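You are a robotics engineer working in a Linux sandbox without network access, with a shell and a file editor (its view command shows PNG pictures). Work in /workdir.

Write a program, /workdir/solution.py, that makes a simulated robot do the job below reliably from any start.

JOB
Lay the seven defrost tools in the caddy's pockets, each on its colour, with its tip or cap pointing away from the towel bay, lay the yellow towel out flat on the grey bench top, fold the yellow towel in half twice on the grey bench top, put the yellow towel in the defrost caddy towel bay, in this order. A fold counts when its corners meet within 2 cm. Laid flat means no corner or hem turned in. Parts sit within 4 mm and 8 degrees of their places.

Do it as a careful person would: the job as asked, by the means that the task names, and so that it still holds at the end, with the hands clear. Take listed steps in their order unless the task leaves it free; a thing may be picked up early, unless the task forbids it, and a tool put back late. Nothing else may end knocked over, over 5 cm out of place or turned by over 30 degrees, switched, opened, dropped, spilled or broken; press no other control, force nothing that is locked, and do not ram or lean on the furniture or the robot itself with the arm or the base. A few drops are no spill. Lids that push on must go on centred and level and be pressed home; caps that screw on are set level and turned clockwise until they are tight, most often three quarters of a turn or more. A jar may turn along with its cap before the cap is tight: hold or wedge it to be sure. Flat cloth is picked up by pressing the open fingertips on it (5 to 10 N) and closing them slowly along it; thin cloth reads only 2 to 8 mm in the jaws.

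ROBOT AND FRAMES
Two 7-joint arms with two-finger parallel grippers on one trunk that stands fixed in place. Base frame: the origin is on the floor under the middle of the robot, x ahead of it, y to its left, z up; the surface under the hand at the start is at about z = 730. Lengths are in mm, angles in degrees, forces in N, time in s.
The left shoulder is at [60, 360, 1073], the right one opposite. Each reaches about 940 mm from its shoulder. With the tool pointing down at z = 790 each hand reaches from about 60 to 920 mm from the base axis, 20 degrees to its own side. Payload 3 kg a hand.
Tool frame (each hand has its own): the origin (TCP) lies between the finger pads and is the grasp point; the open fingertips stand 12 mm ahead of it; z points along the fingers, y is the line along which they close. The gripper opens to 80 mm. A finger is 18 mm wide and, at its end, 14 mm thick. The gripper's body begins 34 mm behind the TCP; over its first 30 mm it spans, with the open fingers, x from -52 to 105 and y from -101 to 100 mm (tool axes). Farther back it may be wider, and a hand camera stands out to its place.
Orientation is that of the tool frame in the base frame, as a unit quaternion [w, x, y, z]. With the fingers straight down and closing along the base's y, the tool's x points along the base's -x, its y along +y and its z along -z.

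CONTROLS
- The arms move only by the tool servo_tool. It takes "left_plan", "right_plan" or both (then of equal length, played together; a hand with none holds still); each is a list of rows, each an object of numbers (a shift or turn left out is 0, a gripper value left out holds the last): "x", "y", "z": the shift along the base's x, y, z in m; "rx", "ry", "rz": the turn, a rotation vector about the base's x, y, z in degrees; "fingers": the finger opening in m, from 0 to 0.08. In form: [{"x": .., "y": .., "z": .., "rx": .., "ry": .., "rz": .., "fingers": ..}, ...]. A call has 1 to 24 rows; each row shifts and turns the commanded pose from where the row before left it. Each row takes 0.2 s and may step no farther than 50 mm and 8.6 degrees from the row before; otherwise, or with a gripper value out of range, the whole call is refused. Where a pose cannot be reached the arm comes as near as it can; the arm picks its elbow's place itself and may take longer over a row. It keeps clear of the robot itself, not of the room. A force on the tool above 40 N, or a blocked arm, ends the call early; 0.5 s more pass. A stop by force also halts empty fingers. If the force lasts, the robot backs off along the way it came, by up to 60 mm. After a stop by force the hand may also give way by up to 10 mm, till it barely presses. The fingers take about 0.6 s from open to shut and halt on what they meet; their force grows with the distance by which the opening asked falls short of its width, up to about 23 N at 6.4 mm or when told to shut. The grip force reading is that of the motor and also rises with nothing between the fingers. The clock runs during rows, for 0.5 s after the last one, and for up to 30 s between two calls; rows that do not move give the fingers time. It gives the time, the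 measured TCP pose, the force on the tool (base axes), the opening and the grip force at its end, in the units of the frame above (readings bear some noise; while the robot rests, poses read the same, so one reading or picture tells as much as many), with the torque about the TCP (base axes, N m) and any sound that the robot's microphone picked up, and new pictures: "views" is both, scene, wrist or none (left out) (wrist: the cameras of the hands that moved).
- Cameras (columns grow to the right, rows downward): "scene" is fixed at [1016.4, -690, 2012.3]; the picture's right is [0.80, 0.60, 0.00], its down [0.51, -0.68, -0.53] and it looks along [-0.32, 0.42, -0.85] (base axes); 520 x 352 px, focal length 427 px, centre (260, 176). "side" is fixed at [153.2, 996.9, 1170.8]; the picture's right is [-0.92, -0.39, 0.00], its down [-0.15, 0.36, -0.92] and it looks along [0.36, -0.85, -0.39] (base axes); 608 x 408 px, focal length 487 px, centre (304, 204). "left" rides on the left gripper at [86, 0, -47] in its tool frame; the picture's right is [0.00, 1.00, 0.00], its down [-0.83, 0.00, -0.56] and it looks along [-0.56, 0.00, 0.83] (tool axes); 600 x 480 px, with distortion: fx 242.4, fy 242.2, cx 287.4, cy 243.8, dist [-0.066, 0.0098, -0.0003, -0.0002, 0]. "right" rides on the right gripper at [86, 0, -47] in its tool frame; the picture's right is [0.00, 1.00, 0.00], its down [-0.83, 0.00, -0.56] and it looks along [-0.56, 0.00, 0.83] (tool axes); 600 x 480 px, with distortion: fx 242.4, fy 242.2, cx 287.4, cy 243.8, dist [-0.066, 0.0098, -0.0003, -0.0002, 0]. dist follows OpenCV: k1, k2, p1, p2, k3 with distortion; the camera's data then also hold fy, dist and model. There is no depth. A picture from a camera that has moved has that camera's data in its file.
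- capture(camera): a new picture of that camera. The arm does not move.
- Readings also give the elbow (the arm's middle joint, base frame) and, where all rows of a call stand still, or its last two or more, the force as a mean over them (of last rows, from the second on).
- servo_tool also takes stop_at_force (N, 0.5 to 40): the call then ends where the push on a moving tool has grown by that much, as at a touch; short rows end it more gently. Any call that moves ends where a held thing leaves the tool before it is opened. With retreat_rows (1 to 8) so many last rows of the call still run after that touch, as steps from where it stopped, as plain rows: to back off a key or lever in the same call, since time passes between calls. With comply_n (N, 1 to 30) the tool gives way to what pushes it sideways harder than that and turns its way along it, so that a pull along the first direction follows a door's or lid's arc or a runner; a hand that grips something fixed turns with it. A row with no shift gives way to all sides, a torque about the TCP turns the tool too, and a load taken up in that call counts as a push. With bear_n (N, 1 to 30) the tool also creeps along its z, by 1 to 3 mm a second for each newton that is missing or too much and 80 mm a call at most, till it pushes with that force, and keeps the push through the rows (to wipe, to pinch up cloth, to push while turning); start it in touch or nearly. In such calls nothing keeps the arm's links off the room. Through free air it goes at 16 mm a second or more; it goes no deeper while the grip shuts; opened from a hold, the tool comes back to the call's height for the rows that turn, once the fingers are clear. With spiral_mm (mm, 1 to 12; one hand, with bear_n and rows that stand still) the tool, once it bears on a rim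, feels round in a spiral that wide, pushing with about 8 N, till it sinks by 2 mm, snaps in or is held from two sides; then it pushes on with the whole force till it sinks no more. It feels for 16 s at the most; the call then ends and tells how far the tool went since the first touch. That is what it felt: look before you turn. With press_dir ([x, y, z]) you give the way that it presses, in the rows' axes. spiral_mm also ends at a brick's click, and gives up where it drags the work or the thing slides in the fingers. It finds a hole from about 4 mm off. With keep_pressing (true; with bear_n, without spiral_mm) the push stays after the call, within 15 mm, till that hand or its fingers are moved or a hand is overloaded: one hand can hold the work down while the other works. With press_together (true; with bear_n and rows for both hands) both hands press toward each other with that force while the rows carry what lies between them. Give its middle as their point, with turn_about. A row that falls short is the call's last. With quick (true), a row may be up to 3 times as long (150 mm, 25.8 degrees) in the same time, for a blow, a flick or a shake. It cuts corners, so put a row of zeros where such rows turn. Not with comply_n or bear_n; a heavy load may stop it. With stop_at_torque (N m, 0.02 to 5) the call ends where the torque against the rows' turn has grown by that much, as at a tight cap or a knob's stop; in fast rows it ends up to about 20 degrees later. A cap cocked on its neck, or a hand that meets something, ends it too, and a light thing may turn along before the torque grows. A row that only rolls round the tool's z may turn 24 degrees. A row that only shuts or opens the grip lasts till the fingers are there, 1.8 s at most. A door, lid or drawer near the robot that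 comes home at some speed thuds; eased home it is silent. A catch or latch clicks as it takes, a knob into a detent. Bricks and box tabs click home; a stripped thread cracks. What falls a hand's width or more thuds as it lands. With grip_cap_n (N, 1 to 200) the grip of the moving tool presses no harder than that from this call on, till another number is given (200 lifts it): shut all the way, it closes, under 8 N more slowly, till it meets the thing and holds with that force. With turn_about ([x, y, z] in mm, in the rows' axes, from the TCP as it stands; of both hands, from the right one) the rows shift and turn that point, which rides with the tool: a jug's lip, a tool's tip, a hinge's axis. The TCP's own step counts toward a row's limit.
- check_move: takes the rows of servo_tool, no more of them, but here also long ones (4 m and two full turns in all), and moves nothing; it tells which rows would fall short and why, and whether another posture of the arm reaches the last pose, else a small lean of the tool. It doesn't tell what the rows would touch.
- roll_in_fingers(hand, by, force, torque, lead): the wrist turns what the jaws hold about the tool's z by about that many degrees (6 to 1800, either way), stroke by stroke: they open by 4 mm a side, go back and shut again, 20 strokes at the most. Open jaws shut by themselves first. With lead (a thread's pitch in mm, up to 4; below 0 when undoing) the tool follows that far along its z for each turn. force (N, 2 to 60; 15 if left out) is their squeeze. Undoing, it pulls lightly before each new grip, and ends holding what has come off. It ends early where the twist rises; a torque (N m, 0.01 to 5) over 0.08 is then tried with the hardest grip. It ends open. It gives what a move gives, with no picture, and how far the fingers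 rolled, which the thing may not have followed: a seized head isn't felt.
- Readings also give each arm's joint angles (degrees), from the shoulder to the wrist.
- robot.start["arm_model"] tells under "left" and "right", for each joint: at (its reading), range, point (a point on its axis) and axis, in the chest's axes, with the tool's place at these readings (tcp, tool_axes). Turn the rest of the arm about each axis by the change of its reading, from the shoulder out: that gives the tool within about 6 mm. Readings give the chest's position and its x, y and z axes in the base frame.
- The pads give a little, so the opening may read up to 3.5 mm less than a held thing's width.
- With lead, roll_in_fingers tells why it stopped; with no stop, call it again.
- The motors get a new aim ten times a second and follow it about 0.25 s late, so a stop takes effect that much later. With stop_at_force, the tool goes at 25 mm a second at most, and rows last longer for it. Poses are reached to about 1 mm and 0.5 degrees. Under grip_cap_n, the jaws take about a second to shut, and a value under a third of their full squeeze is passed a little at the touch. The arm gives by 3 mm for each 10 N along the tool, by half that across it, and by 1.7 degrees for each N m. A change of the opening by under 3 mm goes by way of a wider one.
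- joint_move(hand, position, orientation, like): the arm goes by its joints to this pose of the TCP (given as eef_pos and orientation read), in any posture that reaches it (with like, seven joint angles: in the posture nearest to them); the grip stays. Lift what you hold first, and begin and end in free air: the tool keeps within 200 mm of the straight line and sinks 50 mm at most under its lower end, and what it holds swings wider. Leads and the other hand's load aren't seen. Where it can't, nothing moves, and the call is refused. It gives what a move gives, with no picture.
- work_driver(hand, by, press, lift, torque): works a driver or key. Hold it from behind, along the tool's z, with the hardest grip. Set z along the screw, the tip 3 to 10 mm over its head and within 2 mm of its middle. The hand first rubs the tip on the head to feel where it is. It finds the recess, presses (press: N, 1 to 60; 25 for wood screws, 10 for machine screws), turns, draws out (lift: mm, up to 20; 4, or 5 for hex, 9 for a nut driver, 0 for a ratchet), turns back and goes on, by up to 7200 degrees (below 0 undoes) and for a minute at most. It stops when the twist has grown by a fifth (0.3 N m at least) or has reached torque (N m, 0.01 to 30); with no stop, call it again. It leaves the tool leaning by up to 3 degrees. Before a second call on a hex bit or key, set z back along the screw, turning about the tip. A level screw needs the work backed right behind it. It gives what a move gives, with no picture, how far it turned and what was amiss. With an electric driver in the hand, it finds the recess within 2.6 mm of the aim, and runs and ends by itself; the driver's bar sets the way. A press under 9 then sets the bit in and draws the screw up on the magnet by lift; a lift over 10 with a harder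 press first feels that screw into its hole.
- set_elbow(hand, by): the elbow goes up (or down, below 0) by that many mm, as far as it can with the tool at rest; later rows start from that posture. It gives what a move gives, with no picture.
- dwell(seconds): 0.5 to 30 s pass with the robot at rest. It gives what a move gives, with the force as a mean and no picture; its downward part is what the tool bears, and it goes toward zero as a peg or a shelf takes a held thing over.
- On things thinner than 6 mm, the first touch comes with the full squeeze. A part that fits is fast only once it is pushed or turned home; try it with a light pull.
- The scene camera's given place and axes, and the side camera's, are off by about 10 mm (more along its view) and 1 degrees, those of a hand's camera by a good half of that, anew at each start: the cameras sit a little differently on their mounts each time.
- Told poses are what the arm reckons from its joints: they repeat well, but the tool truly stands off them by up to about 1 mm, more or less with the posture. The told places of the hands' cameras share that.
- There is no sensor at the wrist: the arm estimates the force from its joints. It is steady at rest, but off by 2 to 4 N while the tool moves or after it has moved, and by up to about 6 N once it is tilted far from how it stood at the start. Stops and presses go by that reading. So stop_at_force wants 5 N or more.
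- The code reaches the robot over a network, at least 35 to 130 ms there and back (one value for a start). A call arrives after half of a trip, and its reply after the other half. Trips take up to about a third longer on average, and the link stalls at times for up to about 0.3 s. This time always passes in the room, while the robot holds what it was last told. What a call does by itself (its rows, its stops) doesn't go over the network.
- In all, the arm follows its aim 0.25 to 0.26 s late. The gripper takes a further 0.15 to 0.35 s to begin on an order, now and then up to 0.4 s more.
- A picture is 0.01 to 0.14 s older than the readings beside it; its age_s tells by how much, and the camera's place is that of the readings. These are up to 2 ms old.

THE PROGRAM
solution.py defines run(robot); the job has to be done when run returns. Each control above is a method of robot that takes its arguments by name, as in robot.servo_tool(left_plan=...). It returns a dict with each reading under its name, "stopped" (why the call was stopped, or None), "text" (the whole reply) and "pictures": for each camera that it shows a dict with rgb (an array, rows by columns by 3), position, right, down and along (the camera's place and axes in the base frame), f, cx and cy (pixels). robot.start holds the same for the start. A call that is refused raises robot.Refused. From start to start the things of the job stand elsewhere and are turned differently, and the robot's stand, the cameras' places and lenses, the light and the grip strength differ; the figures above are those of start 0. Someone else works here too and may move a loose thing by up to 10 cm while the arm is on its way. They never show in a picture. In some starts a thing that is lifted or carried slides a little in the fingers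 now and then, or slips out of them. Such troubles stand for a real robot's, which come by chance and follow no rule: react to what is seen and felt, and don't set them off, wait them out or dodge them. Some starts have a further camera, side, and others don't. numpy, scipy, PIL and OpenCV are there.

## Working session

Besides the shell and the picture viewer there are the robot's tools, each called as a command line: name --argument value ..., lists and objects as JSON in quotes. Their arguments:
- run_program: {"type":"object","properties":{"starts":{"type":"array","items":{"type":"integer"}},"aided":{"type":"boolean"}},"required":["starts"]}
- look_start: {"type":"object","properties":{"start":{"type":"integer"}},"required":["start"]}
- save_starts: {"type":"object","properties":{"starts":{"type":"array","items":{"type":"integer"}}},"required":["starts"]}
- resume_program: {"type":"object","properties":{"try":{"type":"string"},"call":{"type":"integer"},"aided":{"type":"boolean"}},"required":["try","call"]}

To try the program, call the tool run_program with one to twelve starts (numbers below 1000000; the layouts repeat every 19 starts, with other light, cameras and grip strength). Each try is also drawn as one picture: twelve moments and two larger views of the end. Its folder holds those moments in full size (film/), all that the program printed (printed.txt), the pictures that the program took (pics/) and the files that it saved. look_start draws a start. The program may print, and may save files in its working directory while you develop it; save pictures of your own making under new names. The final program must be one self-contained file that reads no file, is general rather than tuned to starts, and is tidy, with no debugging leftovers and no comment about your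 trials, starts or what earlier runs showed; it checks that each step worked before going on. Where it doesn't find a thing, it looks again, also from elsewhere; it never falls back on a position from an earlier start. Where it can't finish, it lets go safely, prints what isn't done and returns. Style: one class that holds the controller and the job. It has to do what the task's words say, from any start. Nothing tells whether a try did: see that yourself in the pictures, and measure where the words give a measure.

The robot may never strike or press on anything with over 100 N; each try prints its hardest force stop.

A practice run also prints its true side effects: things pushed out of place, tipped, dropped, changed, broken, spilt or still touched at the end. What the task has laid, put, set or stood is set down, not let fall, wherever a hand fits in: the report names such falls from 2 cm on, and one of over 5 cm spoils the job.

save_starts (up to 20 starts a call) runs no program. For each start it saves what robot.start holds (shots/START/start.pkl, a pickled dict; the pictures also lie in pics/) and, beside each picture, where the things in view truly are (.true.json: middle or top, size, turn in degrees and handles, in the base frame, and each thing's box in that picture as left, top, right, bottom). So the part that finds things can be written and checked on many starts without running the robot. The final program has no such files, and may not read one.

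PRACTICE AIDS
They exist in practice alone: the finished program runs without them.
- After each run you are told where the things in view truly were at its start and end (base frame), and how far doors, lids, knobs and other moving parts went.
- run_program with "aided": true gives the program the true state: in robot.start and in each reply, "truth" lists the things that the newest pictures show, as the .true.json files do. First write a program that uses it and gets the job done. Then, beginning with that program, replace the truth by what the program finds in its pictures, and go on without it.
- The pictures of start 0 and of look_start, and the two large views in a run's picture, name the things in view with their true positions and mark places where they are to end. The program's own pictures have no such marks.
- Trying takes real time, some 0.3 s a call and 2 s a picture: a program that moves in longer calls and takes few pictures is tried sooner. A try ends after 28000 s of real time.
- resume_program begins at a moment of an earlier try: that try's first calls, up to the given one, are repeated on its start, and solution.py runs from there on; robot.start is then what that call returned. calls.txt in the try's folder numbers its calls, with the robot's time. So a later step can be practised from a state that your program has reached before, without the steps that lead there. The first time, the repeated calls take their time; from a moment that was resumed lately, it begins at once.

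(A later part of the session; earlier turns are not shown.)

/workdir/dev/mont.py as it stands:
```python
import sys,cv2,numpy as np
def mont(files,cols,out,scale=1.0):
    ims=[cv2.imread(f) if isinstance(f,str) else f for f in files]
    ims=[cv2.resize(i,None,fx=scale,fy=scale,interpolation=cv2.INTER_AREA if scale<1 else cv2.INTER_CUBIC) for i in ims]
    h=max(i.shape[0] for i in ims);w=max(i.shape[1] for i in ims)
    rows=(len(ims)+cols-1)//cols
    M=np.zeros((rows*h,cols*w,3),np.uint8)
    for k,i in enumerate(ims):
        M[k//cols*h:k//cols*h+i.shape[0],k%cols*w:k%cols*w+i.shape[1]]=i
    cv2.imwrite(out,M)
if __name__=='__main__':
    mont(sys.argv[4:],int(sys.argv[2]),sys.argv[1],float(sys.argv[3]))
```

```bash
cd /workdir; cat dev/core.py dev/main.py dev/build.py dev/init.py
```

```text
"""Packs the defrost caddy: seven tools into their pockets, then the towel, laid flat and folded twice."""
from contextlib import suppress

import cv2
import numpy as np
from scipy.optimize import least_squares
from scipy.spatial.transform import Rotation

HANDS = ("left", "right")
SHOULDER = {"left": np.array([60.0, 360.0, 1073.0]), "right": np.array([60.0, -360.0, 1073.0])}
# How far a hand can turn about the vertical, counted from the line from its shoulder.
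WRIST_TURN = {"left": (-198.0, 108.0), "right": (-108.0, 198.0)}
REACH, TUCKED = 700.0, 195.0  # most and least from shoulder to wrist
TIP = 12.0  # fingertips ahead of the TCP
CAMERA_AT = np.array([86.0, 0.0, -47.0])
CAMERA_LEAN = 34.2
UP = np.array([0.0, 0.0, 1.0])
BENCH = 730.0

TOWEL_LONG, TOWEL_SHORT, CLOTH = 400.0, 300.0, 4.0
HEM_GRIP = (14.0, 28.0)  # a long hem is pinched this far in from the hem and from the side
# The way of the hands in a fold: the share of the distance gone, and the height as a share of that distance.
FOLD_ARCH = ((0.06, 0.1), (0.2, 0.22), (0.4, 0.31), (0.6, 0.32), (0.8, 0.23), (0.94, 0.09), (1.0, 0.0))
STAGGER = 9.0  # the upper half is laid this far to the left, since the second fold shifts it against the lower
RIDGE_GRIP, RIDGE_LEAN = {"left": (-36.0, 74.0), "right": (-36.0, -52.0)}, 8.0  # from the folded towel's middle
# The least and the most that the outline measures after each fold.
FOLDED_SIZE = {1: ((390.0, 143.0), (420.0, 163.0)), 2: ((190.0, 143.0), (214.0, 170.0))}
#TOOLCONST


class Trouble(Exception):
    """A step did not go as planned."""


def turn(axis, degrees):
    """Rotation matrix about an axis, given as a letter or a vector."""
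    axis = np.eye(3)["xyz".index(axis)] if isinstance(axis, str) else unit(axis)
    return Rotation.from_rotvec(axis * np.radians(degrees)).as_matrix()


def down(yaw=0.0, pitch=0.0):
    """Hand pointing down; its camera looks toward yaw, and more steeply with a positive pitch."""
    return turn("z", yaw) @ turn("y", pitch) @ np.diag([-1.0, 1.0, -1.0])


def unit(v):
    v = np.asarray(v, float)
    return v / max(np.linalg.norm(v), 1e-9)


def heading(v):
    return float(np.degrees(np.arctan2(v[1], v[0])))


def toward(degrees):
    return np.array([np.cos(np.radians(degrees)), np.sin(np.radians(degrees))])


def wrap(degrees, period=360.0):
    return (degrees + period / 2) % period - period / 2


def at(xy, z):
    return np.array([xy[0], xy[1], z], float)


def cross2(a, b):
    return a[..., 0] * b[..., 1] - a[..., 1] * b[..., 0]


def angle_between(a, b):
    return float(np.degrees(np.arccos(np.clip(unit(a) @ unit(b), -1, 1))))
#SHAPES


class DefrostJob:
    def __init__(self, robot):
        self.robot = robot
        self.state = robot.start
        self.mount = {hand: np.zeros(6) for hand in HANDS}
        self.caddy = None
        #INIT

    # ------------------------------------------------------------------ arms

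    def position(self, hand):
        return np.array(self.state[hand + "_eef_pos"], float)

    def rotation(self, hand):
        w, x, y, z = self.state[hand + "_orientation"]
        return Rotation.from_quat([x, y, z, w]).as_matrix()

    def opening(self, hand):
        return self.state[hand + "_opening"]

    def force(self, hand):
        return np.array(self.state[hand + "_contact_force"], float)

    @staticmethod
    def stretch(hand, position, rotation):
        """Distance from the shoulder to the wrist with the tool at this pose."""
        axis = rotation[:, 2]
        offset = position - 207.0 * axis - SHOULDER[hand]
        along = offset @ axis
        return float(np.hypot(along, np.linalg.norm(offset - along * axis) - 88.0))

    def within_reach(self, hand, position, rotation, most=40.0):
        """The rotation, leant toward the shoulder or away from it by as much as the arm needs."""
        axis = np.cross(position - SHOULDER[hand], UP)
        way = 1.0 if self.stretch(hand, position, rotation) > REACH else -1.0
        for lean in np.arange(0.0, most + 1.0, 2.0):
            leant = turn(axis, way * lean) @ rotation
            if TUCKED <= self.stretch(hand, position, leant) <= REACH:
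                break
        return leant

    @staticmethod
    def wrist_turn(hand, position, yaw):
        """The wrist's turn for this yaw, taken in the 360 degrees around the middle of its range."""
        middle = sum(WRIST_TURN[hand]) / 2
        return middle + wrap(yaw - heading(position[:2] - SHOULDER[hand][:2]) - middle)

    def wrist_room(self, hand, position, yaw):
        low, high = WRIST_TURN[hand]
        value = self.wrist_turn(hand, position, yaw)
        return min(value - low, high - value)

    def unwind(self, hand, position, rotation):
        """Splits a rotation into a lean and a yaw that does not jump within the wrist's range."""
        swing = np.cross(-UP, rotation[:, 2])
        lean = unit(swing) * np.arccos(np.clip(-rotation[2, 2], -1, 1))
        upright = Rotation.from_rotvec(-lean).as_matrix() @ rotation
        yaw = heading(-upright[:, 0])
        return lean, self.wrist_turn(hand, position, yaw) + heading(position - SHOULDER[hand])

    def between(self, hand, start, end, share):
        """A pose on the way between two, turning the way that the wrist can."""
        (lean0, yaw0), (lean1, yaw1) = self.unwind(hand, *start), self.unwind(hand, *end)
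        lean = Rotation.from_rotvec(lean0 + (lean1 - lean0) * share).as_matrix()
        return start[0] + (end[0] - start[0]) * share, lean @ down(yaw0 + (yaw1 - yaw0) * share)

    def servo(self, **arguments):
        self.state = self.robot.servo_tool(**arguments)
        return self.state["stopped"]

    def travel(self, paths, step=45.0, fingers=None, settle=0, **options):
        """Moves one or both hands through lists of (position, rotation); returns why it stopped, if it did."""
        poses = {hand: (self.position(hand), self.rotation(hand)) for hand in paths}
        plans = {hand: [] for hand in paths}
        for index in range(len(next(iter(paths.values())))):
            ends, count = {}, 1
            for hand, path in paths.items():
                position, rotation = path[index]
                ends[hand] = (np.asarray(position, float), poses[hand][1] if rotation is None else rotation)
                if rotation is not None and self.stretch(hand, *ends[hand]) < TUCKED - 15.0:
                    raise Trouble(f"a place is too near the {hand} shoulder")
                (lean0, yaw0), (lean1, yaw1) = self.unwind(hand, *poses[hand]), self.unwind(hand, *ends[hand])
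                swing = np.degrees(np.linalg.norm(lean1 - lean0))
                degrees = min(swing + abs(yaw1 - yaw0), 1.25 * np.hypot(swing, yaw1 - yaw0))
                distance = np.linalg.norm(ends[hand][0] - poses[hand][0])
                count = max(count, int(np.ceil(max(distance / step, degrees / 8.3))))
            for hand in paths:
                before = poses[hand]
                for row in range(1, count + 1):
                    after = self.between(hand, poses[hand], ends[hand], row / count)
                    spin = Rotation.from_matrix(after[1] @ before[1].T).as_rotvec(degrees=True)
                    spin *= min(1.0, 8.55 / max(np.linalg.norm(spin), 1e-9))
                    values = np.concatenate([(after[0] - before[0]) / 1000.0, spin])
                    plans[hand].append(dict(zip(("x", "y", "z", "rx", "ry", "rz"), values.tolist())))
                    before = after
            poses = ends
        for plan in plans.values():
            plan.extend({} for _ in range(settle))
            if fingers is not None:
                plan[0]["fingers"] = float(np.clip(fingers, 0.0, 80.0)) / 1000.0
        for first in range(0, len(next(iter(plans.values()))), 24):
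            stopped = self.servo(**{hand + "_plan": plan[first:first + 24] for hand, plan in plans.items()}, **options)
            if stopped:
                return stopped
        return None

    def follow(self, paths, tolerance=12.0, **options):
        """Like travel, but a stop or a pose that is not reached is trouble."""
        for _ in range(2):
            stopped = self.travel(paths, **options)
            if stopped:
                raise Trouble(stopped)
            short = [hand for hand, path in paths.items() if np.linalg.norm(self.position(hand) - path[-1][0]) > tolerance]
            if not short:
                return
            if any(np.linalg.norm(self.force(hand)) > 12.0 for hand in paths):
                break
            paths = {hand: path[-1:] for hand, path in paths.items()}
        raise Trouble(f"the {short[0]} hand did not get to its place")

    def move(self, hand, position, rotation=None, **options):
        self.follow({hand: [(position, rotation)]}, **options)

    def hop(self, hand, position, rotation, clearance=130.0, **options):
        """Goes to a pose by way of a safe height over the bench."""
        here, path = self.position(hand), []
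        level = BENCH + clearance
        if np.linalg.norm((position - here)[:2]) > 25.0 or angle_between(rotation[:, 1], self.rotation(hand)[:, 1]) > 10:
            if here[2] < level - 5.0:
                path.append((at(here, level), self.within_reach(hand, at(here, level), self.rotation(hand))))
            if position[2] < level - 5.0:
                path.append((at(position, level), self.within_reach(hand, at(position, level), rotation)))
        self.follow({hand: path + [(position, rotation)]}, **options)

    def set_fingers(self, hands, width, **options):
        return self.servo(**{hand + "_plan": [{"fingers": float(width) / 1000.0}] for hand in hands}, **options)

    def bearing(self, hand):
        """The first joint's angle when the arm points straight at its hand."""
        return heading(self.position(hand) - SHOULDER[hand]) * (-1.0 if hand == "left" else 1.0)

    def has_drifted(self, hand):
        """Whether the arm's shoulder and elbow have wandered round from their plain posture."""
        joints = self.state[hand + "_joint angles"]
        return abs(joints[0] - self.bearing(hand)) > 50.0 or abs(joints[2]) > 50.0

    def park(self, hand):
        """Raises a hand out of the way, with the arm in its plain posture."""
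        place = np.array([420.0, 440.0 if hand == "left" else -440.0, 1040.0])
        if np.linalg.norm(self.position(hand) - place) > 20.0:
            self.hop(hand, place, down(0.0), clearance=220.0, tolerance=60.0)
        if self.has_drifted(hand):
            try:
                self.state = self.robot.joint_move(hand=hand, position=place.tolist(), orientation=[0.0, 0.0, 1.0, 0.0],
                                                   like=[self.bearing(hand), 0.0, 0.0, 110.0, 0.0, 70.0, self.bearing(hand)])
            except self.robot.Refused:
                self.state = self.robot.set_elbow(hand=hand, by=200.0)

    # --------------------------------------------------------------- cameras

    def photograph(self, hand):
        """A picture of a hand's camera, with the hand's pose and opening."""
        reply = self.robot.capture(camera=hand)
        if hand + "_eef_pos" in reply:
            self.state = {**self.state, **reply}
        return self.as_view(hand, reply["pictures"][hand])

    def as_view(self, hand, picture):
        axes = np.array([picture["right"], picture["down"], picture["along"]], float).T
        return {"hand": hand, "rgb": np.asarray(picture["rgb"]), "place": np.array(picture["position"], float),
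                "axes": Rotation.from_matrix(axes).as_matrix(),
                "focal": np.array([picture["f"], picture.get("fy", picture["f"])], float),
                "centre": np.array([picture["cx"], picture["cy"]], float),
                "dist": np.array(picture.get("dist", np.zeros(5)), float),
                "tcp": self.position(hand), "tool": self.rotation(hand), "opening": self.opening(hand)}

    def camera(self, view, mount=None):
        """The camera's place and axes, corrected for how it sits on its mount."""
        mount = self.mount[view["hand"]] if mount is None else mount
        axes = view["axes"] @ Rotation.from_rotvec(mount[3:], degrees=True).as_matrix()
        return view["place"] + view["axes"] @ mount[:3], axes

    def project(self, view, points, mount=None):
        """Pixels of points in the base frame; points that the lens cannot see land far outside."""
        place, axes = self.camera(view, mount)
        local = (np.asarray(points, float) - place) @ axes
        depth = np.maximum(local[..., 2], 1e-3)
        x, y = local[..., 0] / depth, local[..., 1] / depth
        k1, k2, p1, p2, k3 = view["dist"]
        r2 = np.minimum(x * x + y * y, 4.0)
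        radial = 1 + r2 * (k1 + r2 * (k2 + r2 * k3))
        seen = np.stack([x * radial + 2 * p1 * x * y + p2 * (r2 + 2 * x * x),
                         y * radial + 2 * p2 * x * y + p1 * (r2 + 2 * y * y)], -1)
        return np.clip(seen * view["focal"] + view["centre"] - 0.5, -4000.0, 4000.0)

    def on_plane(self, view, pixels, z):
        """Where the rays through these pixels meet a level plane."""
        matrix = np.array([[view["focal"][0], 0, view["centre"][0] - 0.5],
                           [0, view["focal"][1], view["centre"][1] - 0.5], [0, 0, 1]])
        flat = cv2.undistortPoints(np.asarray(pixels, float).reshape(-1, 1, 2), matrix, view["dist"])[:, 0]
        place, axes = self.camera(view)
        rays = np.column_stack([flat, np.ones(len(flat))]) @ axes.T
        return place + rays * ((z - place[2]) / np.minimum(rays[:, 2], -0.05))[:, None]

    def unblocked(self, view):
        """Mask of the pixels that the hand's own fingers and body do not cover."""
        mask = np.full(view["rgb"].shape[:2], 255, np.uint8)
        gap = view["opening"] / 2
        for side in (-1.0, 1.0):
            for z0, z1, inner, outer, half in ((13.0, -13.0, -1.0, 16.0, 11.0), (-11.0, -36.0, 4.0, 33.0, 13.0)):
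                box = [(x, side * (gap + y), z) for x in (-half, half) for y in (inner, outer) for z in (z0, z1)]
                pixels = self.project(view, view["tcp"] + np.array(box) @ view["tool"].T)
                cv2.fillConvexPoly(mask, cv2.convexHull(np.round(pixels).astype(np.int32)), 0)
        rim = np.array([(24.0, y, -33.0) for y in np.linspace(-90.0, 90.0, 13)])
        pixels = self.project(view, view["tcp"] + rim @ view["tool"].T)
        mask[int(pixels[:, 1].min()):] = 0
        mask[:2] = mask[:, :2] = mask[:, -2:] = 0
        return cv2.erode(mask, np.ones((7, 7), np.uint8))

    def from_above(self, view, image, low, size, scale, z):
        """An image of the view, redrawn on a level plane: rows run along x and columns along y from low."""
        rows, columns = np.mgrid[0:int(size[0] / scale), 0:int(size[1] / scale)]
        points = np.stack([low[0] + rows * scale, low[1] + columns * scale, np.full(rows.shape, float(z))], -1)
        pixels = self.project(view, points).astype(np.float32)
        return cv2.remap(image, pixels[..., 0], pixels[..., 1], cv2.INTER_LINEAR)

    def viewpoint(self, hand, target, height, yaw=0.0, pitch=20.0, ahead=16.0):
        """A pose within reach from which the target shows clear of the fingers, as steeply as may be."""
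        for pitch in np.arange(pitch, -31.0, -5.0):
            rotation = down(yaw, pitch)
            back = height * np.tan(np.radians(CAMERA_LEAN - ahead - pitch))
            position = at(target[:2] - back * toward(yaw), BENCH + height) - rotation @ CAMERA_AT
            if self.stretch(hand, position, rotation) <= REACH - 10.0 and self.clears_leaflet(position, rotation):
                break
        return position, rotation

    def clears_leaflet(self, position, rotation):
        """Whether a hand at this pose keeps out of the space behind the caddy, where the leaflet stands."""
        if self.caddy is None:
            return True
        body = [(x, y, z) for x, y in ((-50, -100), (-50, 100), (105, 0)) for z in (-34, -110)] + [(-65, 0, -200)]
        x, y, z = self.from_caddy(position + np.array(body) @ rotation.T).T
        return bool(np.all((x < 180.0 + 0.33 * z) | (z > 285.0) | (np.abs(y + 55.0) > 250.0)))

    def look(self, hand, target, height, yaw=0.0, pitch=20.0, ahead=16.0):
        if self.has_drifted(hand):
            self.park(hand)
        position, rotation = self.viewpoint(hand, np.asarray(target, float), height, yaw, pitch, ahead)
        self.hop(hand, position, rotation, fingers=80.0, tolerance=80.0, settle=1)
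        return self.photograph(hand)

    def in_caddy(self, points):
        """Base coordinates of points given in the caddy's frame, whose x runs from the bay to the pockets."""
        points = np.asarray(points, float)
        size = points.shape[-1]
        return points @ turn("z", self.caddy[2])[:size, :size].T + at(self.caddy, BENCH)[:size]

    def from_caddy(self, points):
        """The caddy's coordinates of points given in the base frame."""
        size = points.shape[-1]
        return (points - at(self.caddy, BENCH)[:size]) @ turn("z", self.caddy[2])[:size, :size]
    # ------------------------------------------------------------- the job

    def do_job(self):
        """Does the steps in their order and prints what is not done."""
        towel_packed = False
        try:
            self.calibrate()
            self.pack_tools()
            towel_packed = self.pack_towel()
            self.check_pockets()
        except (Trouble, self.robot.Refused) as trouble:
            print(f"Giving up: {trouble}.")
        for hand in HANDS:
            with suppress(Trouble, self.robot.Refused):
                self.park(hand)
        undone = [f"the {name} is not in its pocket" for name in SHAPES if not self.is_home(name)]
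        undone += [] if towel_packed else ["the towel is not folded in the bay"]
        print("Not done: " + "; ".join(undone) + "." if undone else "The tools and the towel are packed.")


def run(robot):
    DefrostJob(robot).do_job()
import sys,os
d='/workdir/dev/'
rd=lambda n:open(d+n).read() if os.path.exists(d+n) else ''
s=rd('core.py').replace('#TOOLCONST\n',rd('toolconst.py')).replace('#SHAPES\n',rd('shapes.py')).replace('        #INIT\n',rd('init.py'))
for n in ('see.py','seetools.py','tools.py','cloth.py','fold.py','main.py'):
    if rd(n): s+='\n'+rd(n)
open(d+'job.py','w').write(s)
if len(sys.argv)>1: open('/workdir/solution.py','w').write(s)
        self.tools = {}  # the last known pose of each tool
        self.held = {}  # for a hand that holds a tool, the tool's pose in it
        self.misses = 0  # grips in a row that came to nothing
```

```bash
cd /workdir; cat dev/cloth.py; cat dev/t30.py; cat dev/vs.py
```

```text
    # ----------------------------------------------------- seeing the towel

    def towel_outline(self, view, z):
        """The towel's outline on the bench, a point per mm, and whether all of it is in sight."""
        rgb = cv2.GaussianBlur(view["rgb"].astype(np.float32), (0, 0), 0.8)
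        red, green, blue = rgb[..., 0], rgb[..., 1], rgb[..., 2]
        yellow = (np.minimum(red, 1.15 * green) - blue) / (np.maximum(red, green) + 14.0)
        yellow[green < 0.45 * red] = 0.0
        low, size, scale = np.array([150.0, -1150.0]), (1000.0, 1600.0), 1.5
        sight = self.from_above(view, self.unblocked(view), low, size, scale, z) > 250
        mask = (self.from_above(view, yellow, low, size, scale, z) > 0.36) & sight
        pockets = self.in_caddy([(30, -150), (185, -150), (185, 150), (30, 150)])
        mask = mask.astype(np.uint8)
        cv2.fillConvexPoly(mask, np.round((pockets - low)[:, ::-1] / scale).astype(np.int32), 0)
        mask = cv2.morphologyEx(mask, cv2.MORPH_CLOSE, np.ones((5, 5), np.uint8))
        contours, _ = cv2.findContours(mask, cv2.RETR_EXTERNAL, cv2.CHAIN_APPROX_NONE)
        contour = max(contours, key=cv2.contourArea, default=None)
        if contour is None or cv2.contourArea(contour) * scale ** 2 < 5000.0:
            return None, False
        cells = contour[:, 0, ::-1]
        whole = bool(cv2.erode(sight.astype(np.uint8), np.ones((5, 5), np.uint8))[cells[:, 0], cells[:, 1]].all())
        points = low + cells * scale
        if cross2(points, np.roll(points, -1, 0)).sum() < 0:
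            points = points[::-1]
        points = sum(np.roll(points, shift, 0) for shift in (-1, 0, 1)) / 3
        points = np.vstack([points, points[:1]])
        run = np.concatenate([[0.0], np.cumsum(np.linalg.norm(np.diff(points, axis=0), axis=1))])
        marks = np.arange(0.0, run[-1], 1.0)
        return np.column_stack([np.interp(marks, run, points[:, axis]) for axis in (0, 1)]), whole

    @staticmethod
    def corners_of(outline):
        """The outline's convex corners: place, the two legs, the angle and how far the legs run straight."""
        count = len(outline)
        before, after = np.roll(outline, 24, 0) - outline, np.roll(outline, -24, 0) - outline
        angles = np.degrees(np.arctan2(cross2(after, before), (after * before).sum(1))) % 360
        corners = []
        for index in np.flatnonzero(angles < 132):
            if np.argmin(angles[(index + np.arange(-22, 23)) % count]) != 22:
                continue
            legs, bases, runs = [], [], []
            for way in (1, -1):
                points = outline[(index + way * np.arange(8, min(420, count // 2))) % count]
                near = points[:32]
                leg = np.linalg.svd(near - near.mean(0), full_matrices=False)[2][0]
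                leg = leg * np.sign(leg @ (near[-1] - near[0]))
                astray = np.abs(cross2(leg, points - near.mean(0))) > 2.2 + 0.07 * np.arange(len(points))
                legs.append(leg)
                bases.append(near.mean(0))
                runs.append(8 + (int(np.argmax(astray)) if astray.any() else len(points)))
            place, sine, blunt = outline[index], cross2(legs[0], legs[1]), 20.0
            if sine > 0.3 and min(runs) > 38:
                meet = bases[0] + legs[0] * cross2(bases[1] - bases[0], legs[1]) / sine
                blunt = float(np.linalg.norm(meet - place))
            if blunt < 7.0:
                place = meet
            else:
                legs = [unit(outline[(index + way * 40) % count] - place) for way in (1, -1)]
            angle = angle_between(*legs)
            corners.append({"at": place, "legs": legs, "runs": runs, "angle": angle, "inward": unit(legs[0] + legs[1]),
                            "square": bool(abs(angle - 90) < 13 and blunt < 7.0)})
        return corners

    def see_towel(self, view, z):
        """What a view shows of the towel, whose top is at this height."""
        outline, whole = self.towel_outline(view, z)
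        if outline is None:
            return None
        return {"outline": outline, "whole": whole, "corners": self.corners_of(outline), "view": view,
                "share": cross2(outline, np.roll(outline, -1, 0)).sum() / (2 * TOWEL_LONG * TOWEL_SHORT),
                "centre": (outline.min(0) + outline.max(0)) / 2}

    def find_towel(self, expected, lowest=430.0, layers=1):
        """Looks at the towel from above until all of it is in sight; if it is not there, searches the bench."""
        for place in (expected, (600.0, -350.0), (550.0, -700.0), (800.0, -400.0), (480.0, -50.0)):
            for height in (lowest, lowest + 50.0, lowest + 100.0):
                towel = self.see_towel(self.look("right", place, height), BENCH + CLOTH * layers)
                if towel is None:
                    break
                if towel["whole"]:
                    return towel
                place = towel["centre"]
        raise Trouble("the towel was not found")

    @staticmethod
    def depth_in(towel, xy):
        """How far a point lies inside the towel's outline."""
        return cv2.pointPolygonTest(towel["outline"].astype(np.float32), (float(xy[0]), float(xy[1])), True)

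    @staticmethod
    def rectangle_of(towel):
        """The best rectangle round the towel: its corners, its sides (long first) and how far the outline falls inside."""
        outline = towel["outline"]
        box = cv2.boxPoints(cv2.minAreaRect(outline.astype(np.float32))).astype(float)
        sides = np.linalg.norm(box - np.roll(box, -1, 0), axis=1)[:2]
        corner_gap = max(np.linalg.norm(outline - corner, axis=1).min() for corner in box)
        inside = np.min([np.abs(cross2(unit(box[(k + 1) % 4] - box[k]), outline - box[k])) for k in range(4)], axis=0)
        return box, np.sort(sides)[::-1], max(corner_gap, inside.max())

    def is_flat(self, towel):
        _, sides, fault = self.rectangle_of(towel)
        square = sum(corner["square"] for corner in towel["corners"])
        return (square == 4 and fault < 14.0 and towel["share"] > 0.945
                and sides[0] > TOWEL_LONG - 12 and sides[1] > TOWEL_SHORT - 12)

    # --------------------------------------------------- handling the towel

    def cloth_area(self):
        """Where the towel is worked: x of the near edge, and y of the side toward the caddy."""
        corners = self.in_caddy([(-175, -135), (175, -135)])
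        return self.caddy[0] - 205.0, corners[:, 1].min() - 75.0

    def press(self, hands, newtons):
        for _ in range(5):
            self.servo(**{hand + "_plan": [{}] * 3 for hand in hands}, bear_n=newtons)
            if all(self.force(hand)[2] > newtons - 2.5 for hand in hands):
                return

    def pinch(self, grips, width, layers, newtons, roll=0.0):
        """Presses the open fingertips on the cloth and shuts them; returns the hands that got nothing.

        Each grip is (xy, yaw, inward); a roll lowers the finger that is on the outer side.
        """
        poses = {}
        for hand, (xy, yaw, inward) in grips.items():
            place = at(xy, BENCH + TIP + CLOTH * layers + 3.0)
            rotation = self.within_reach(hand, place, turn(np.cross(at(inward, 0.0), UP), roll) @ down(yaw), most=16.0)
            poses[hand] = (place - at(TIP * rotation[:2, 2], 0.0), rotation)
            self.hop(hand, poses[hand][0] + 40.0 * UP, rotation, clearance=150.0, fingers=width)
        self.follow({hand: [(place + 16.0 * UP, None)] for hand, (place, _) in poses.items()}, step=25.0)
        self.travel({hand: [pose] for hand, pose in poses.items()}, step=5.0, stop_at_force=8.0)
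        self.press(grips, newtons)
        rows = [{"fingers": width / 2000.0}, {"fingers": 0.0}]
        if self.servo(**{hand + "_plan": rows for hand in grips}, bear_n=newtons):
            self.servo(**{hand + "_plan": [{}, {"fingers": 0.0}] for hand in grips}, bear_n=newtons - 2.0)
        self.travel({hand: [(self.position(hand) + 14.0 * UP, None)] for hand in grips}, step=7.0, fingers=0.0, settle=1)
        return [hand for hand in grips if not 1.0 < self.opening(hand) < 30.0]

    def take(self, grips, width=46.0):
        """Pinches a single layer with each of these hands, trying again farther in where a hand got nothing."""
        missing = list(grips)
        for deeper, newtons in ((0.0, 8.0), (4.0, 9.0), (10.0, 10.0)):
            missing = self.pinch({hand: (xy + deeper * inward, yaw, inward) for hand, (xy, yaw, inward) in grips.items()
                                  if hand in missing}, width, 1, newtons)
            if not missing:
                return
        raise Trouble("the towel could not be pinched")

    def carry(self, paths, step=28.0, tolerance=40.0, **options):
        """Moves hands that hold the cloth, leaning them where the reach needs it and keeping their bodies off the bench."""
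        def pose(hand, place, rotation):
            rotation = self.within_reach(hand, place, rotation)
            body = np.array([(x, y, -34.0) for x in (-52.0, 105.0) for y in (-100.0, 100.0)]) @ rotation[2]
            return at(place, max(place[2], BENCH + 8.0 - body.min())), rotation

        self.follow({hand: [pose(hand, *mark) for mark in path] for hand, path in paths.items()},
                    step=step, tolerance=tolerance, **options)
        if any(self.opening(hand) < 1.0 for hand in paths):
            raise Trouble("the towel slipped from the fingers")

    def let_go(self, hands, width=50.0):
        self.set_fingers(hands, width)
        self.travel({hand: [(self.position(hand) + 30.0 * UP, None), (self.position(hand) + 120.0 * UP, None)]
                     for hand in hands}, step=40.0)

    def corner_grip(self, hand, corner, final, end):
        """A pinch astride the corner's bisector, and the yaw at which that bisector points along final."""
        yaw, change = heading(corner["inward"]), wrap(final - heading(corner["inward"]))
        low, high = WRIST_TURN[hand]
        swing = heading(end - SHOULDER[hand][:2]) - heading(corner["at"] - SHOULDER[hand][:2])

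        def room(option):
            first = self.wrist_turn(hand, corner["at"], option)
            last = first + change - swing
            return min(first - low, high - first, last - low, high - last)

        yaw = max((yaw, yaw + 180.0), key=room)
        return (corner["at"] + 35.0 * corner["inward"], yaw, corner["inward"]), yaw + change

    def can_pinch(self, hand, xy):
        near, _ = self.cloth_area()
        place = at(xy, BENCH + TIP)
        return (self.stretch(hand, place, self.within_reach(hand, place, down(), most=14.0)) <= REACH
                and np.linalg.norm(xy - SHOULDER[hand][:2]) > 250.0 and xy[0] > near - 5.0 and self.from_caddy(xy)[1] < -170.0)

    def can_take(self, hand, corner):
        return self.can_pinch(hand, corner["at"] + 30.0 * corner["inward"])

    def draw_out(self, towel, tip):
        """Hangs the towel from one point and lays it down lengthwise, so that its farthest corner trails."""
        near, side = self.cloth_area()
        x = max(near + 170.0, 480.0)
        if tip is None:
            outline = towel["outline"]
            cells = np.mgrid[outline[:, 0].min():outline[:, 0].max():8, outline[:, 1].min():outline[:, 1].max():8]
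            xy = max((cell for cell in cells.reshape(2, -1).T if self.can_pinch("right", cell)),
                     key=lambda cell: self.depth_in(towel, cell), default=towel["centre"])
            yaw = final = 0.0
            if self.pinch({"right": (xy, yaw, toward(90.0))}, 46.0, 6, 8.0):
                raise Trouble("the heap could not be pinched")
        else:
            grip, final = self.corner_grip("right", tip, -90.0, np.array([x, side]))
            yaw = grip[1]
            self.take({"right": grip})
        final = final if self.wrist_room("right", np.array([x, side]), final) > 0 else final + 30.0
        self.carry({"right": [(at(self.position("right"), BENCH + 220.0), down(yaw)),
                              (at((x, -760.0), BENCH + 510.0), down(final)),
                              (at((x, -830.0), BENCH + 500.0), down(final))]}, step=36.0, settle=3)
        self.carry({"right": [(at((x, -770.0), BENCH + 460.0), down(final)), (at((x, -370.0), BENCH + 230.0), down(final)),
                              (at((x, side - 60.0), BENCH + 45.0), down(final)),
                              (at((x, side - 30.0), BENCH + 28.0), down(final))]}, step=32.0)
        self.let_go(["right"])
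        return np.array([x, side - 250.0])

    def spread(self, grips, finals, lane, span, drop, start, end, width):
        """Takes the towel with both hands, stretches it between them and lays it down while they go from start to end."""
        lanes = {"left": lane, "right": lane - span}
        self.hop("right", at(grips["right"][0], BENCH + 150.0), down(grips["right"][1]), tolerance=60.0)
        self.take(grips, width)
        sign = np.sign(end - start)
        way = [(start, drop + 25.0), (start + sign * 60.0, drop - 10.0), (end - sign * 35.0, 36.0), (end, 19.0)]
        self.carry({hand: [(self.position(hand) + 90.0 * UP, down(grips[hand][1])),
                           (at((start, lanes[hand]), BENCH + drop + 60.0), down(finals[hand]))] for hand in HANDS},
                   settle=4)
        self.carry({hand: [(at((x, lanes[hand]), BENCH + z), down(finals[hand])) for x, z in way] for hand in HANDS},
                   step=24.0)
        self.let_go(HANDS)
        self.park("left")
        return np.array([end - sign * drop / 2, lane - span / 2])

    def spread_diagonal(self, pair):
        """Stretches the towel between two opposite corners, which leaves it doubled along that diagonal."""
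        near, side = self.cloth_area()
        start, grips, finals = max(near - 100.0, 270.0), {}, {}
        for hand, corner, final, y in zip(HANDS, pair, (-90.0, 90.0), (side - 25.0, side - 450.0)):
            grips[hand], finals[hand] = self.corner_grip(hand, corner, final, np.array([start + 170.0, y]))
        span = float(np.clip(np.linalg.norm(grips["left"][0] - grips["right"][0]), 420.0, 428.0))
        return self.spread(grips, finals, side - 25.0, span, 240.0, start, max(near + 240.0, start + 300.0), 46.0)

    def spread_hem(self, pair, away):
        """Hangs the towel from a long hem and lays it flat, going away from the robot or toward it."""
        near, side = self.cloth_area()
        line = unit(pair[1]["at"] - pair[0]["at"])
        inward = toward(heading(line) + (-90.0 if away else 90.0))
        grips, span = {}, TOWEL_LONG - 2.0 - 2 * HEM_GRIP[1]
        for hand, corner, along in zip(HANDS, pair, (line, -line)):
            depth = HEM_GRIP[0] if corner["square"] else 22.0
            grips[hand] = (corner["at"] + HEM_GRIP[1] * along + depth * inward, heading(along), inward)
            span -= 0.0 if corner["square"] else 6.0
        hem = max(near, 345.0)
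        start, end = (max(hem - 50.0, 300.0), hem + 271.0) if away else (hem + 345.0, hem + 25.0)
        return self.spread(grips, {"left": -90.0, "right": 90.0}, side - 45.0, span, TOWEL_SHORT - 20.0, start, end, 44.0)

    def corner_pairs(self, towel):
        """Pairs of corners that the left and the right hand can take together, with the distance between them."""
        tips = [corner for corner in towel["corners"] if corner["angle"] < 105]
        for first in tips:
            for second in tips:
                if (first["at"][1] - second["at"][1] > 220.0 and self.can_take("left", first)
                        and self.can_take("right", second)):
                    yield (first, second), float(np.linalg.norm(first["at"] - second["at"]))

    def long_hem(self, towel):
        """The pair of corners that most surely ends a long hem, and whether the towel lies toward the robot from it."""
        best = None
        for pair, distance in self.corner_pairs(towel):
            square = [corner for corner in pair if corner["square"]]
            if not square or not (340.0 if len(square) == 2 else 370.0) < distance < TOWEL_LONG + 14:
                continue
            line = unit(pair[1]["at"] - pair[0]["at"])
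            askew = [min(angle_between(leg, line * way) for leg in corner["legs"]) for corner, way in zip(pair, (1, -1))]
            if max(askew) > 25.0:
                continue
            score = 60.0 * len(square) - sum(askew) - 0.5 * abs(distance - TOWEL_LONG)
            if best is None or score > best[0]:
                best = (score, pair, cross2(line, towel["centre"] - pair[0]["at"]) < 0)
        return best and best[1:]

    def hem_contrast(self, towel, start, end):
        """How strongly the edge of a layer shows along about this line on the towel."""
        view, shape = towel["view"], towel["outline"].astype(np.float32)
        shade = np.log(view["rgb"][..., :2].astype(np.float32).sum(2) + 10.0)
        along, across = np.linspace(0.0, 1.0, 50)[:, None], np.arange(-26.0, 26.1, 1.0)
        normal = toward(heading(end - start) + 90.0)
        points = (start * (1 - along) + end * along)[:, None] + across[:, None] * normal
        pixels = self.project(view, np.dstack([points, np.full(points.shape[:2], BENCH + 2 * CLOTH)])).astype(np.float32)
        bends = np.diff(cv2.GaussianBlur(cv2.remap(shade, pixels[..., 0], pixels[..., 1], cv2.INTER_LINEAR), (3, 1), 0), 2)
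        bends *= np.array([[cv2.pointPolygonTest(shape, tuple(point), True) > 7.0 for point in row[1:-1]] for row in points])
        columns = range(4, bends.shape[1] - 4)
        lines = (np.round(np.linspace(first, last, 50)).astype(int) for first in columns for last in columns)
        return max(np.abs(bends[np.arange(50)[:, None], line[:, None] + np.arange(-4, 5)].mean(0)).sum() for line in lines)

    def upper_ear(self, towel):
        """Of a towel doubled along its diagonal toward the robot: the upper layer's corner and the ends of the fold."""
        outline, corners = towel["outline"], [corner["at"] for corner in towel["corners"]]
        if len(corners) < 3 or not 0.41 < towel["share"] < 0.66:
            return None
        ends = max(((a, b) for a in corners for b in corners if a[1] >= b[1]), key=lambda e: np.linalg.norm(e[0] - e[1]))
        line = unit(ends[1] - ends[0])
        normal = toward(heading(line) - 90.0)
        depths = (outline - ends[0]) @ normal
        if np.linalg.norm(ends[1] - ends[0]) < 440.0 or normal[0] > -0.8 or depths.min() < -35.0 or depths.max() < 165.0:
            return None
        ears = []
        for tip, way in zip(ends, (1.0, -1.0)):
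            ideal = (ends[0] + ends[1]) / 2 + way * 70.0 * line + 240.0 * normal
            place = outline[np.argmin(np.linalg.norm(outline - ideal - 25.0 * normal, axis=1))]
            ear = min(towel["corners"], key=lambda corner: np.linalg.norm(corner["at"] - place))
            if not ear["square"] or np.linalg.norm(ear["at"] - place) > 25.0:
                ear = {"at": place, "inward": -normal}
            aim = (ideal + ear["at"]) / 2
            ears.append((self.hem_contrast(towel, aim + 0.3 * (tip - aim), aim + 0.65 * (tip - aim)), ear))
        ear = max(ears, key=lambda found: found[0])[1]
        return (ear, ends) if self.can_take("right", ear) else None

    def turn_over(self, ear, ends):
        """Opens the doubled towel like a book."""
        normal = toward(heading(ends[1] - ends[0]) + 90.0)
        yaw = heading(normal) + 90.0
        yaw -= 180.0 if self.wrist_room("right", ear["at"], yaw) < 25.0 else 0.0
        self.take({"right": (ear["at"] + 26.0 * ear["inward"], yaw, ear["inward"])}, 44.0)
        grip = self.position("right")[:2]
        depth = normal @ (ends[0] - grip)
        arch = [(0.12, 0.25), (0.45, 0.55), (1.0, 0.7), (1.5, 0.55), (1.88, 0.25), (2.08, 0.0)]
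        self.carry({"right": [(at(grip + ahead * depth * normal, BENCH + 26.0 + up * depth), down(yaw))
                              for ahead, up in arch]}, step=30.0)
        self.let_go(["right"])
        return (ends[0] + ends[1]) / 2

    def next_cloth_step(self, towel, done):
        """The step that should bring the towel nearer to lying flat, as its name and what it takes hold of."""
        share, last = towel["share"], done[-1] if done else None
        hem = self.long_hem(towel) if share > 0.67 else None
        if hem and done[-3:] != ["hem"] * 3:
            return "hem", hem
        ear = self.upper_ear(towel) if last == "diagonal" or share > 0.5 else None
        if ear and done[-2:] != ["ear"] * 2:
            return "ear", ear
        pair, distance = max(self.corner_pairs(towel), key=lambda found: found[1], default=(None, 0.0))
        if distance > 455.0 and last != "diagonal" and (pair[1]["angle"] > 65.0 or share > 0.46):
            return "diagonal", (pair,)

        def promise(corner):
            if last == "diagonal":
                return -corner["at"][0]
            return -corner["at"][1] if last == "draw" else np.linalg.norm(corner["at"] - towel["centre"])

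        tips = [corner for corner in towel["corners"] if corner["angle"] < 115 and self.can_take("right", corner)]
        if done[-4:] == ["draw"] * 4 and len(done) % 2 == 0:
            tips = [corner for corner in tips if abs(corner["at"][1] - towel["centre"][1]) < 170.0]
        return "draw", (towel, max(tips, key=lambda corner: 100.0 * corner["square"] + promise(corner), default=None))

    def lay_flat(self, expected):
        """Works the towel open: drawn out by a corner, stretched along its diagonal, opened, and laid by a long hem."""
        steps = {"draw": self.draw_out, "diagonal": self.spread_diagonal, "ear": self.turn_over, "hem": self.spread_hem}
        done = []
        for _ in range(24):
            towel = self.find_towel(expected)
            if self.is_flat(towel) and self.lies_for_folding(towel):
                return towel
            name, arguments = self.next_cloth_step(towel, done)
            done.append(name)
            try:
                expected = steps[name](*arguments)
            except Trouble as trouble:
                print(f"While laying the towel out: {trouble}.")
                self.put_cloth_down()
        raise Trouble("the towel could not be laid flat")

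    def lies_for_folding(self, towel):
        """Whether the towel's long hems run across in front of the robot, where both hands can take them."""
        corners = self.towel_corners(towel)
        near, side = self.cloth_area()
        hem = corners[0] - corners[1]
        return (np.linalg.norm(hem) > 350.0 and abs(heading(hem) - 90.0) < 10.0 and -35.0 < corners[0, 1] - side + 15.0 < 30.0
                and np.all(np.abs(corners[:2, 0] - max(near, 345.0) - 10.0) < 25.0))

    def put_cloth_down(self):
        """Lowers whatever cloth the hands still hold to the free bench and clears the hands."""
        near, side = self.cloth_area()
        holding = [hand for hand in HANDS if 1.0 < self.opening(hand) < 30.0]
        if holding:
            span = float(np.linalg.norm(self.position("left") - self.position("right"))) if len(holding) == 2 else 0.0
            lanes = {"left": side - 110.0, "right": side - (110.0 + min(span, 400.0) if span else 330.0)}
            self.travel({hand: [(at((near + 130.0, lanes[hand]), max(self.position(hand)[2], BENCH + 100.0)), None),
                                (at((near + 130.0, lanes[hand]), BENCH + 75.0), None)] for hand in holding}, step=25.0)
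        self.let_go(HANDS, 60.0)
        self.park("left")
import sys,glob,re,pickle,numpy as np,cv2
sys.path.insert(0,'/workdir/dev')
from job import *
from vs import load
from mont import mont
np.set_printoptions(precision=0,suppress=True,linewidth=200,sign=' ')
class R: start={}
ims=[];rows=[]
for r in sorted(glob.glob('/workdir/runs/052_*')+glob.glob('/workdir/runs/042_*')):
    L=[l for l in open(r+'/log.txt').read().split('\n') if 'STOP' not in l and 'straighten' not in l]
    for i,l in enumerate(L):
        if 'FLAT' in l and i+6<len(L) and 'shift left' in L[i+2]:
            k=int(l[1:].split()[0])-1; v=load(r+'/v/%03d.pkl'%k); j=DefrostJob(R); j.caddy=v['caddy']; j.mount[v['hand']]=v['mount']
            t=j.see_towel(v,BENCH+4); c=j.towel_corners(t); T=lambda v:np.array([x for x in v['truth'] if x['name']=='yellow towel'][0]['own_corners'])
            tr=T(v); idx=[np.argmin(np.linalg.norm(tr[:,:2]-p,axis=1)) for p in c]; tr=tr[idx]
            P=[np.array(eval('['+p+']')) for p in re.findall(r"array\(\[(.*?)\]\)",L[i+1])]
            mid=T(load(r+'/v/%03d.pkl'%(k+2))); 
            fin=[x for x in L[i+3:i+7] if 'SEEN' in x][0]; e=T(load(r+'/v/%03d.pkl'%(int(fin[1:].split()[0])-1)))
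            o=t['outline']; edge=[o[np.abs(o[:,1]-p[1])<8][:,0].min() for p in P]
            e=e[np.argsort(-e[:,1])]; off=[]
            mid=mid[np.argsort(-mid[:,1])]
            for a,b in ((e[:2],mid[:2]),(e[2:],mid[2:])):
                bot=b[np.argmin(b[:,2])]; n=np.argmin(np.linalg.norm(a-bot,axis=1)+(a[:,2]>736)*8); off.append((a[1-n]-a[n])[:2])
            rows.append((off[1][0],r,k))
            print(r[-2:],k,'seen-true',*(c[q]-tr[q,:2] for q in (0,1)),'z',tr[:2,2]-730,'pinch-true',P[0][:2]-tr[0,:2],P[1][:2]-tr[1,:2],'-edge %.0f %.0f'%(P[0][0]-edge[0],P[1][0]-edge[1]),'off',*off)
rows.sort(reverse=True)
for o,r,k in rows[:6]+rows[20:26]:
    im=np.ascontiguousarray(load(r+'/v/%03d.pkl'%(k+2))['rgb'][:,:,::-1]); im=(255*(im/255.)**0.7).astype(np.uint8)
    cv2.putText(im,'%s:%d %d'%(r[-2:],k,o),(5,25),0,.8,(0,0,255),2); ims.append(im)
mont(ims,4,'/workdir/dev/m1.png',0.7)
"""vs.py 'glob' 'filter-expr on list V' cols scale [crop]"""
import sys,pickle,cv2,numpy as np,glob
sys.path.insert(0,'/workdir/dev')
from mont import mont
def load(f):
    d=pickle.load(open(f,'rb')); d['rgb']=cv2.imdecode(d['rgb'],1); d['k']=int(f[-7:-4]); return d
if __name__=='__main__':
    cols=int(sys.argv[3]); sc=float(sys.argv[4]); crop=eval(sys.argv[5]) if len(sys.argv)>5 else None; ims=[]
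    for r in sorted(glob.glob(sys.argv[1])):
        V=sorted(glob.glob(r+'/v/*.pkl')); T=lambda tag:[f for f in V if tag in pickle.load(open(f,'rb'))['tag']]
        sel=eval(sys.argv[2])
        for f in sel:
            d=load(f); im=np.ascontiguousarray(d['rgb'][:,:,::-1])
            if crop: im=np.ascontiguousarray(im[crop[1]:crop[3],crop[0]:crop[2]])
            cv2.putText(im,f"{r.split('start')[-1]}:{d['k']} {d['tag']}",(3,int(12/sc)),0,.4/sc,(0,255,255),max(1,int(1/sc))); ims.append(im)
        if len(glob.glob(sys.argv[1]))>1:
            while len(ims)%cols: ims.append(np.zeros((8,8,3),np.uint8))
    mont(ims,cols,'/workdir/dev/m1.png',sc)
```

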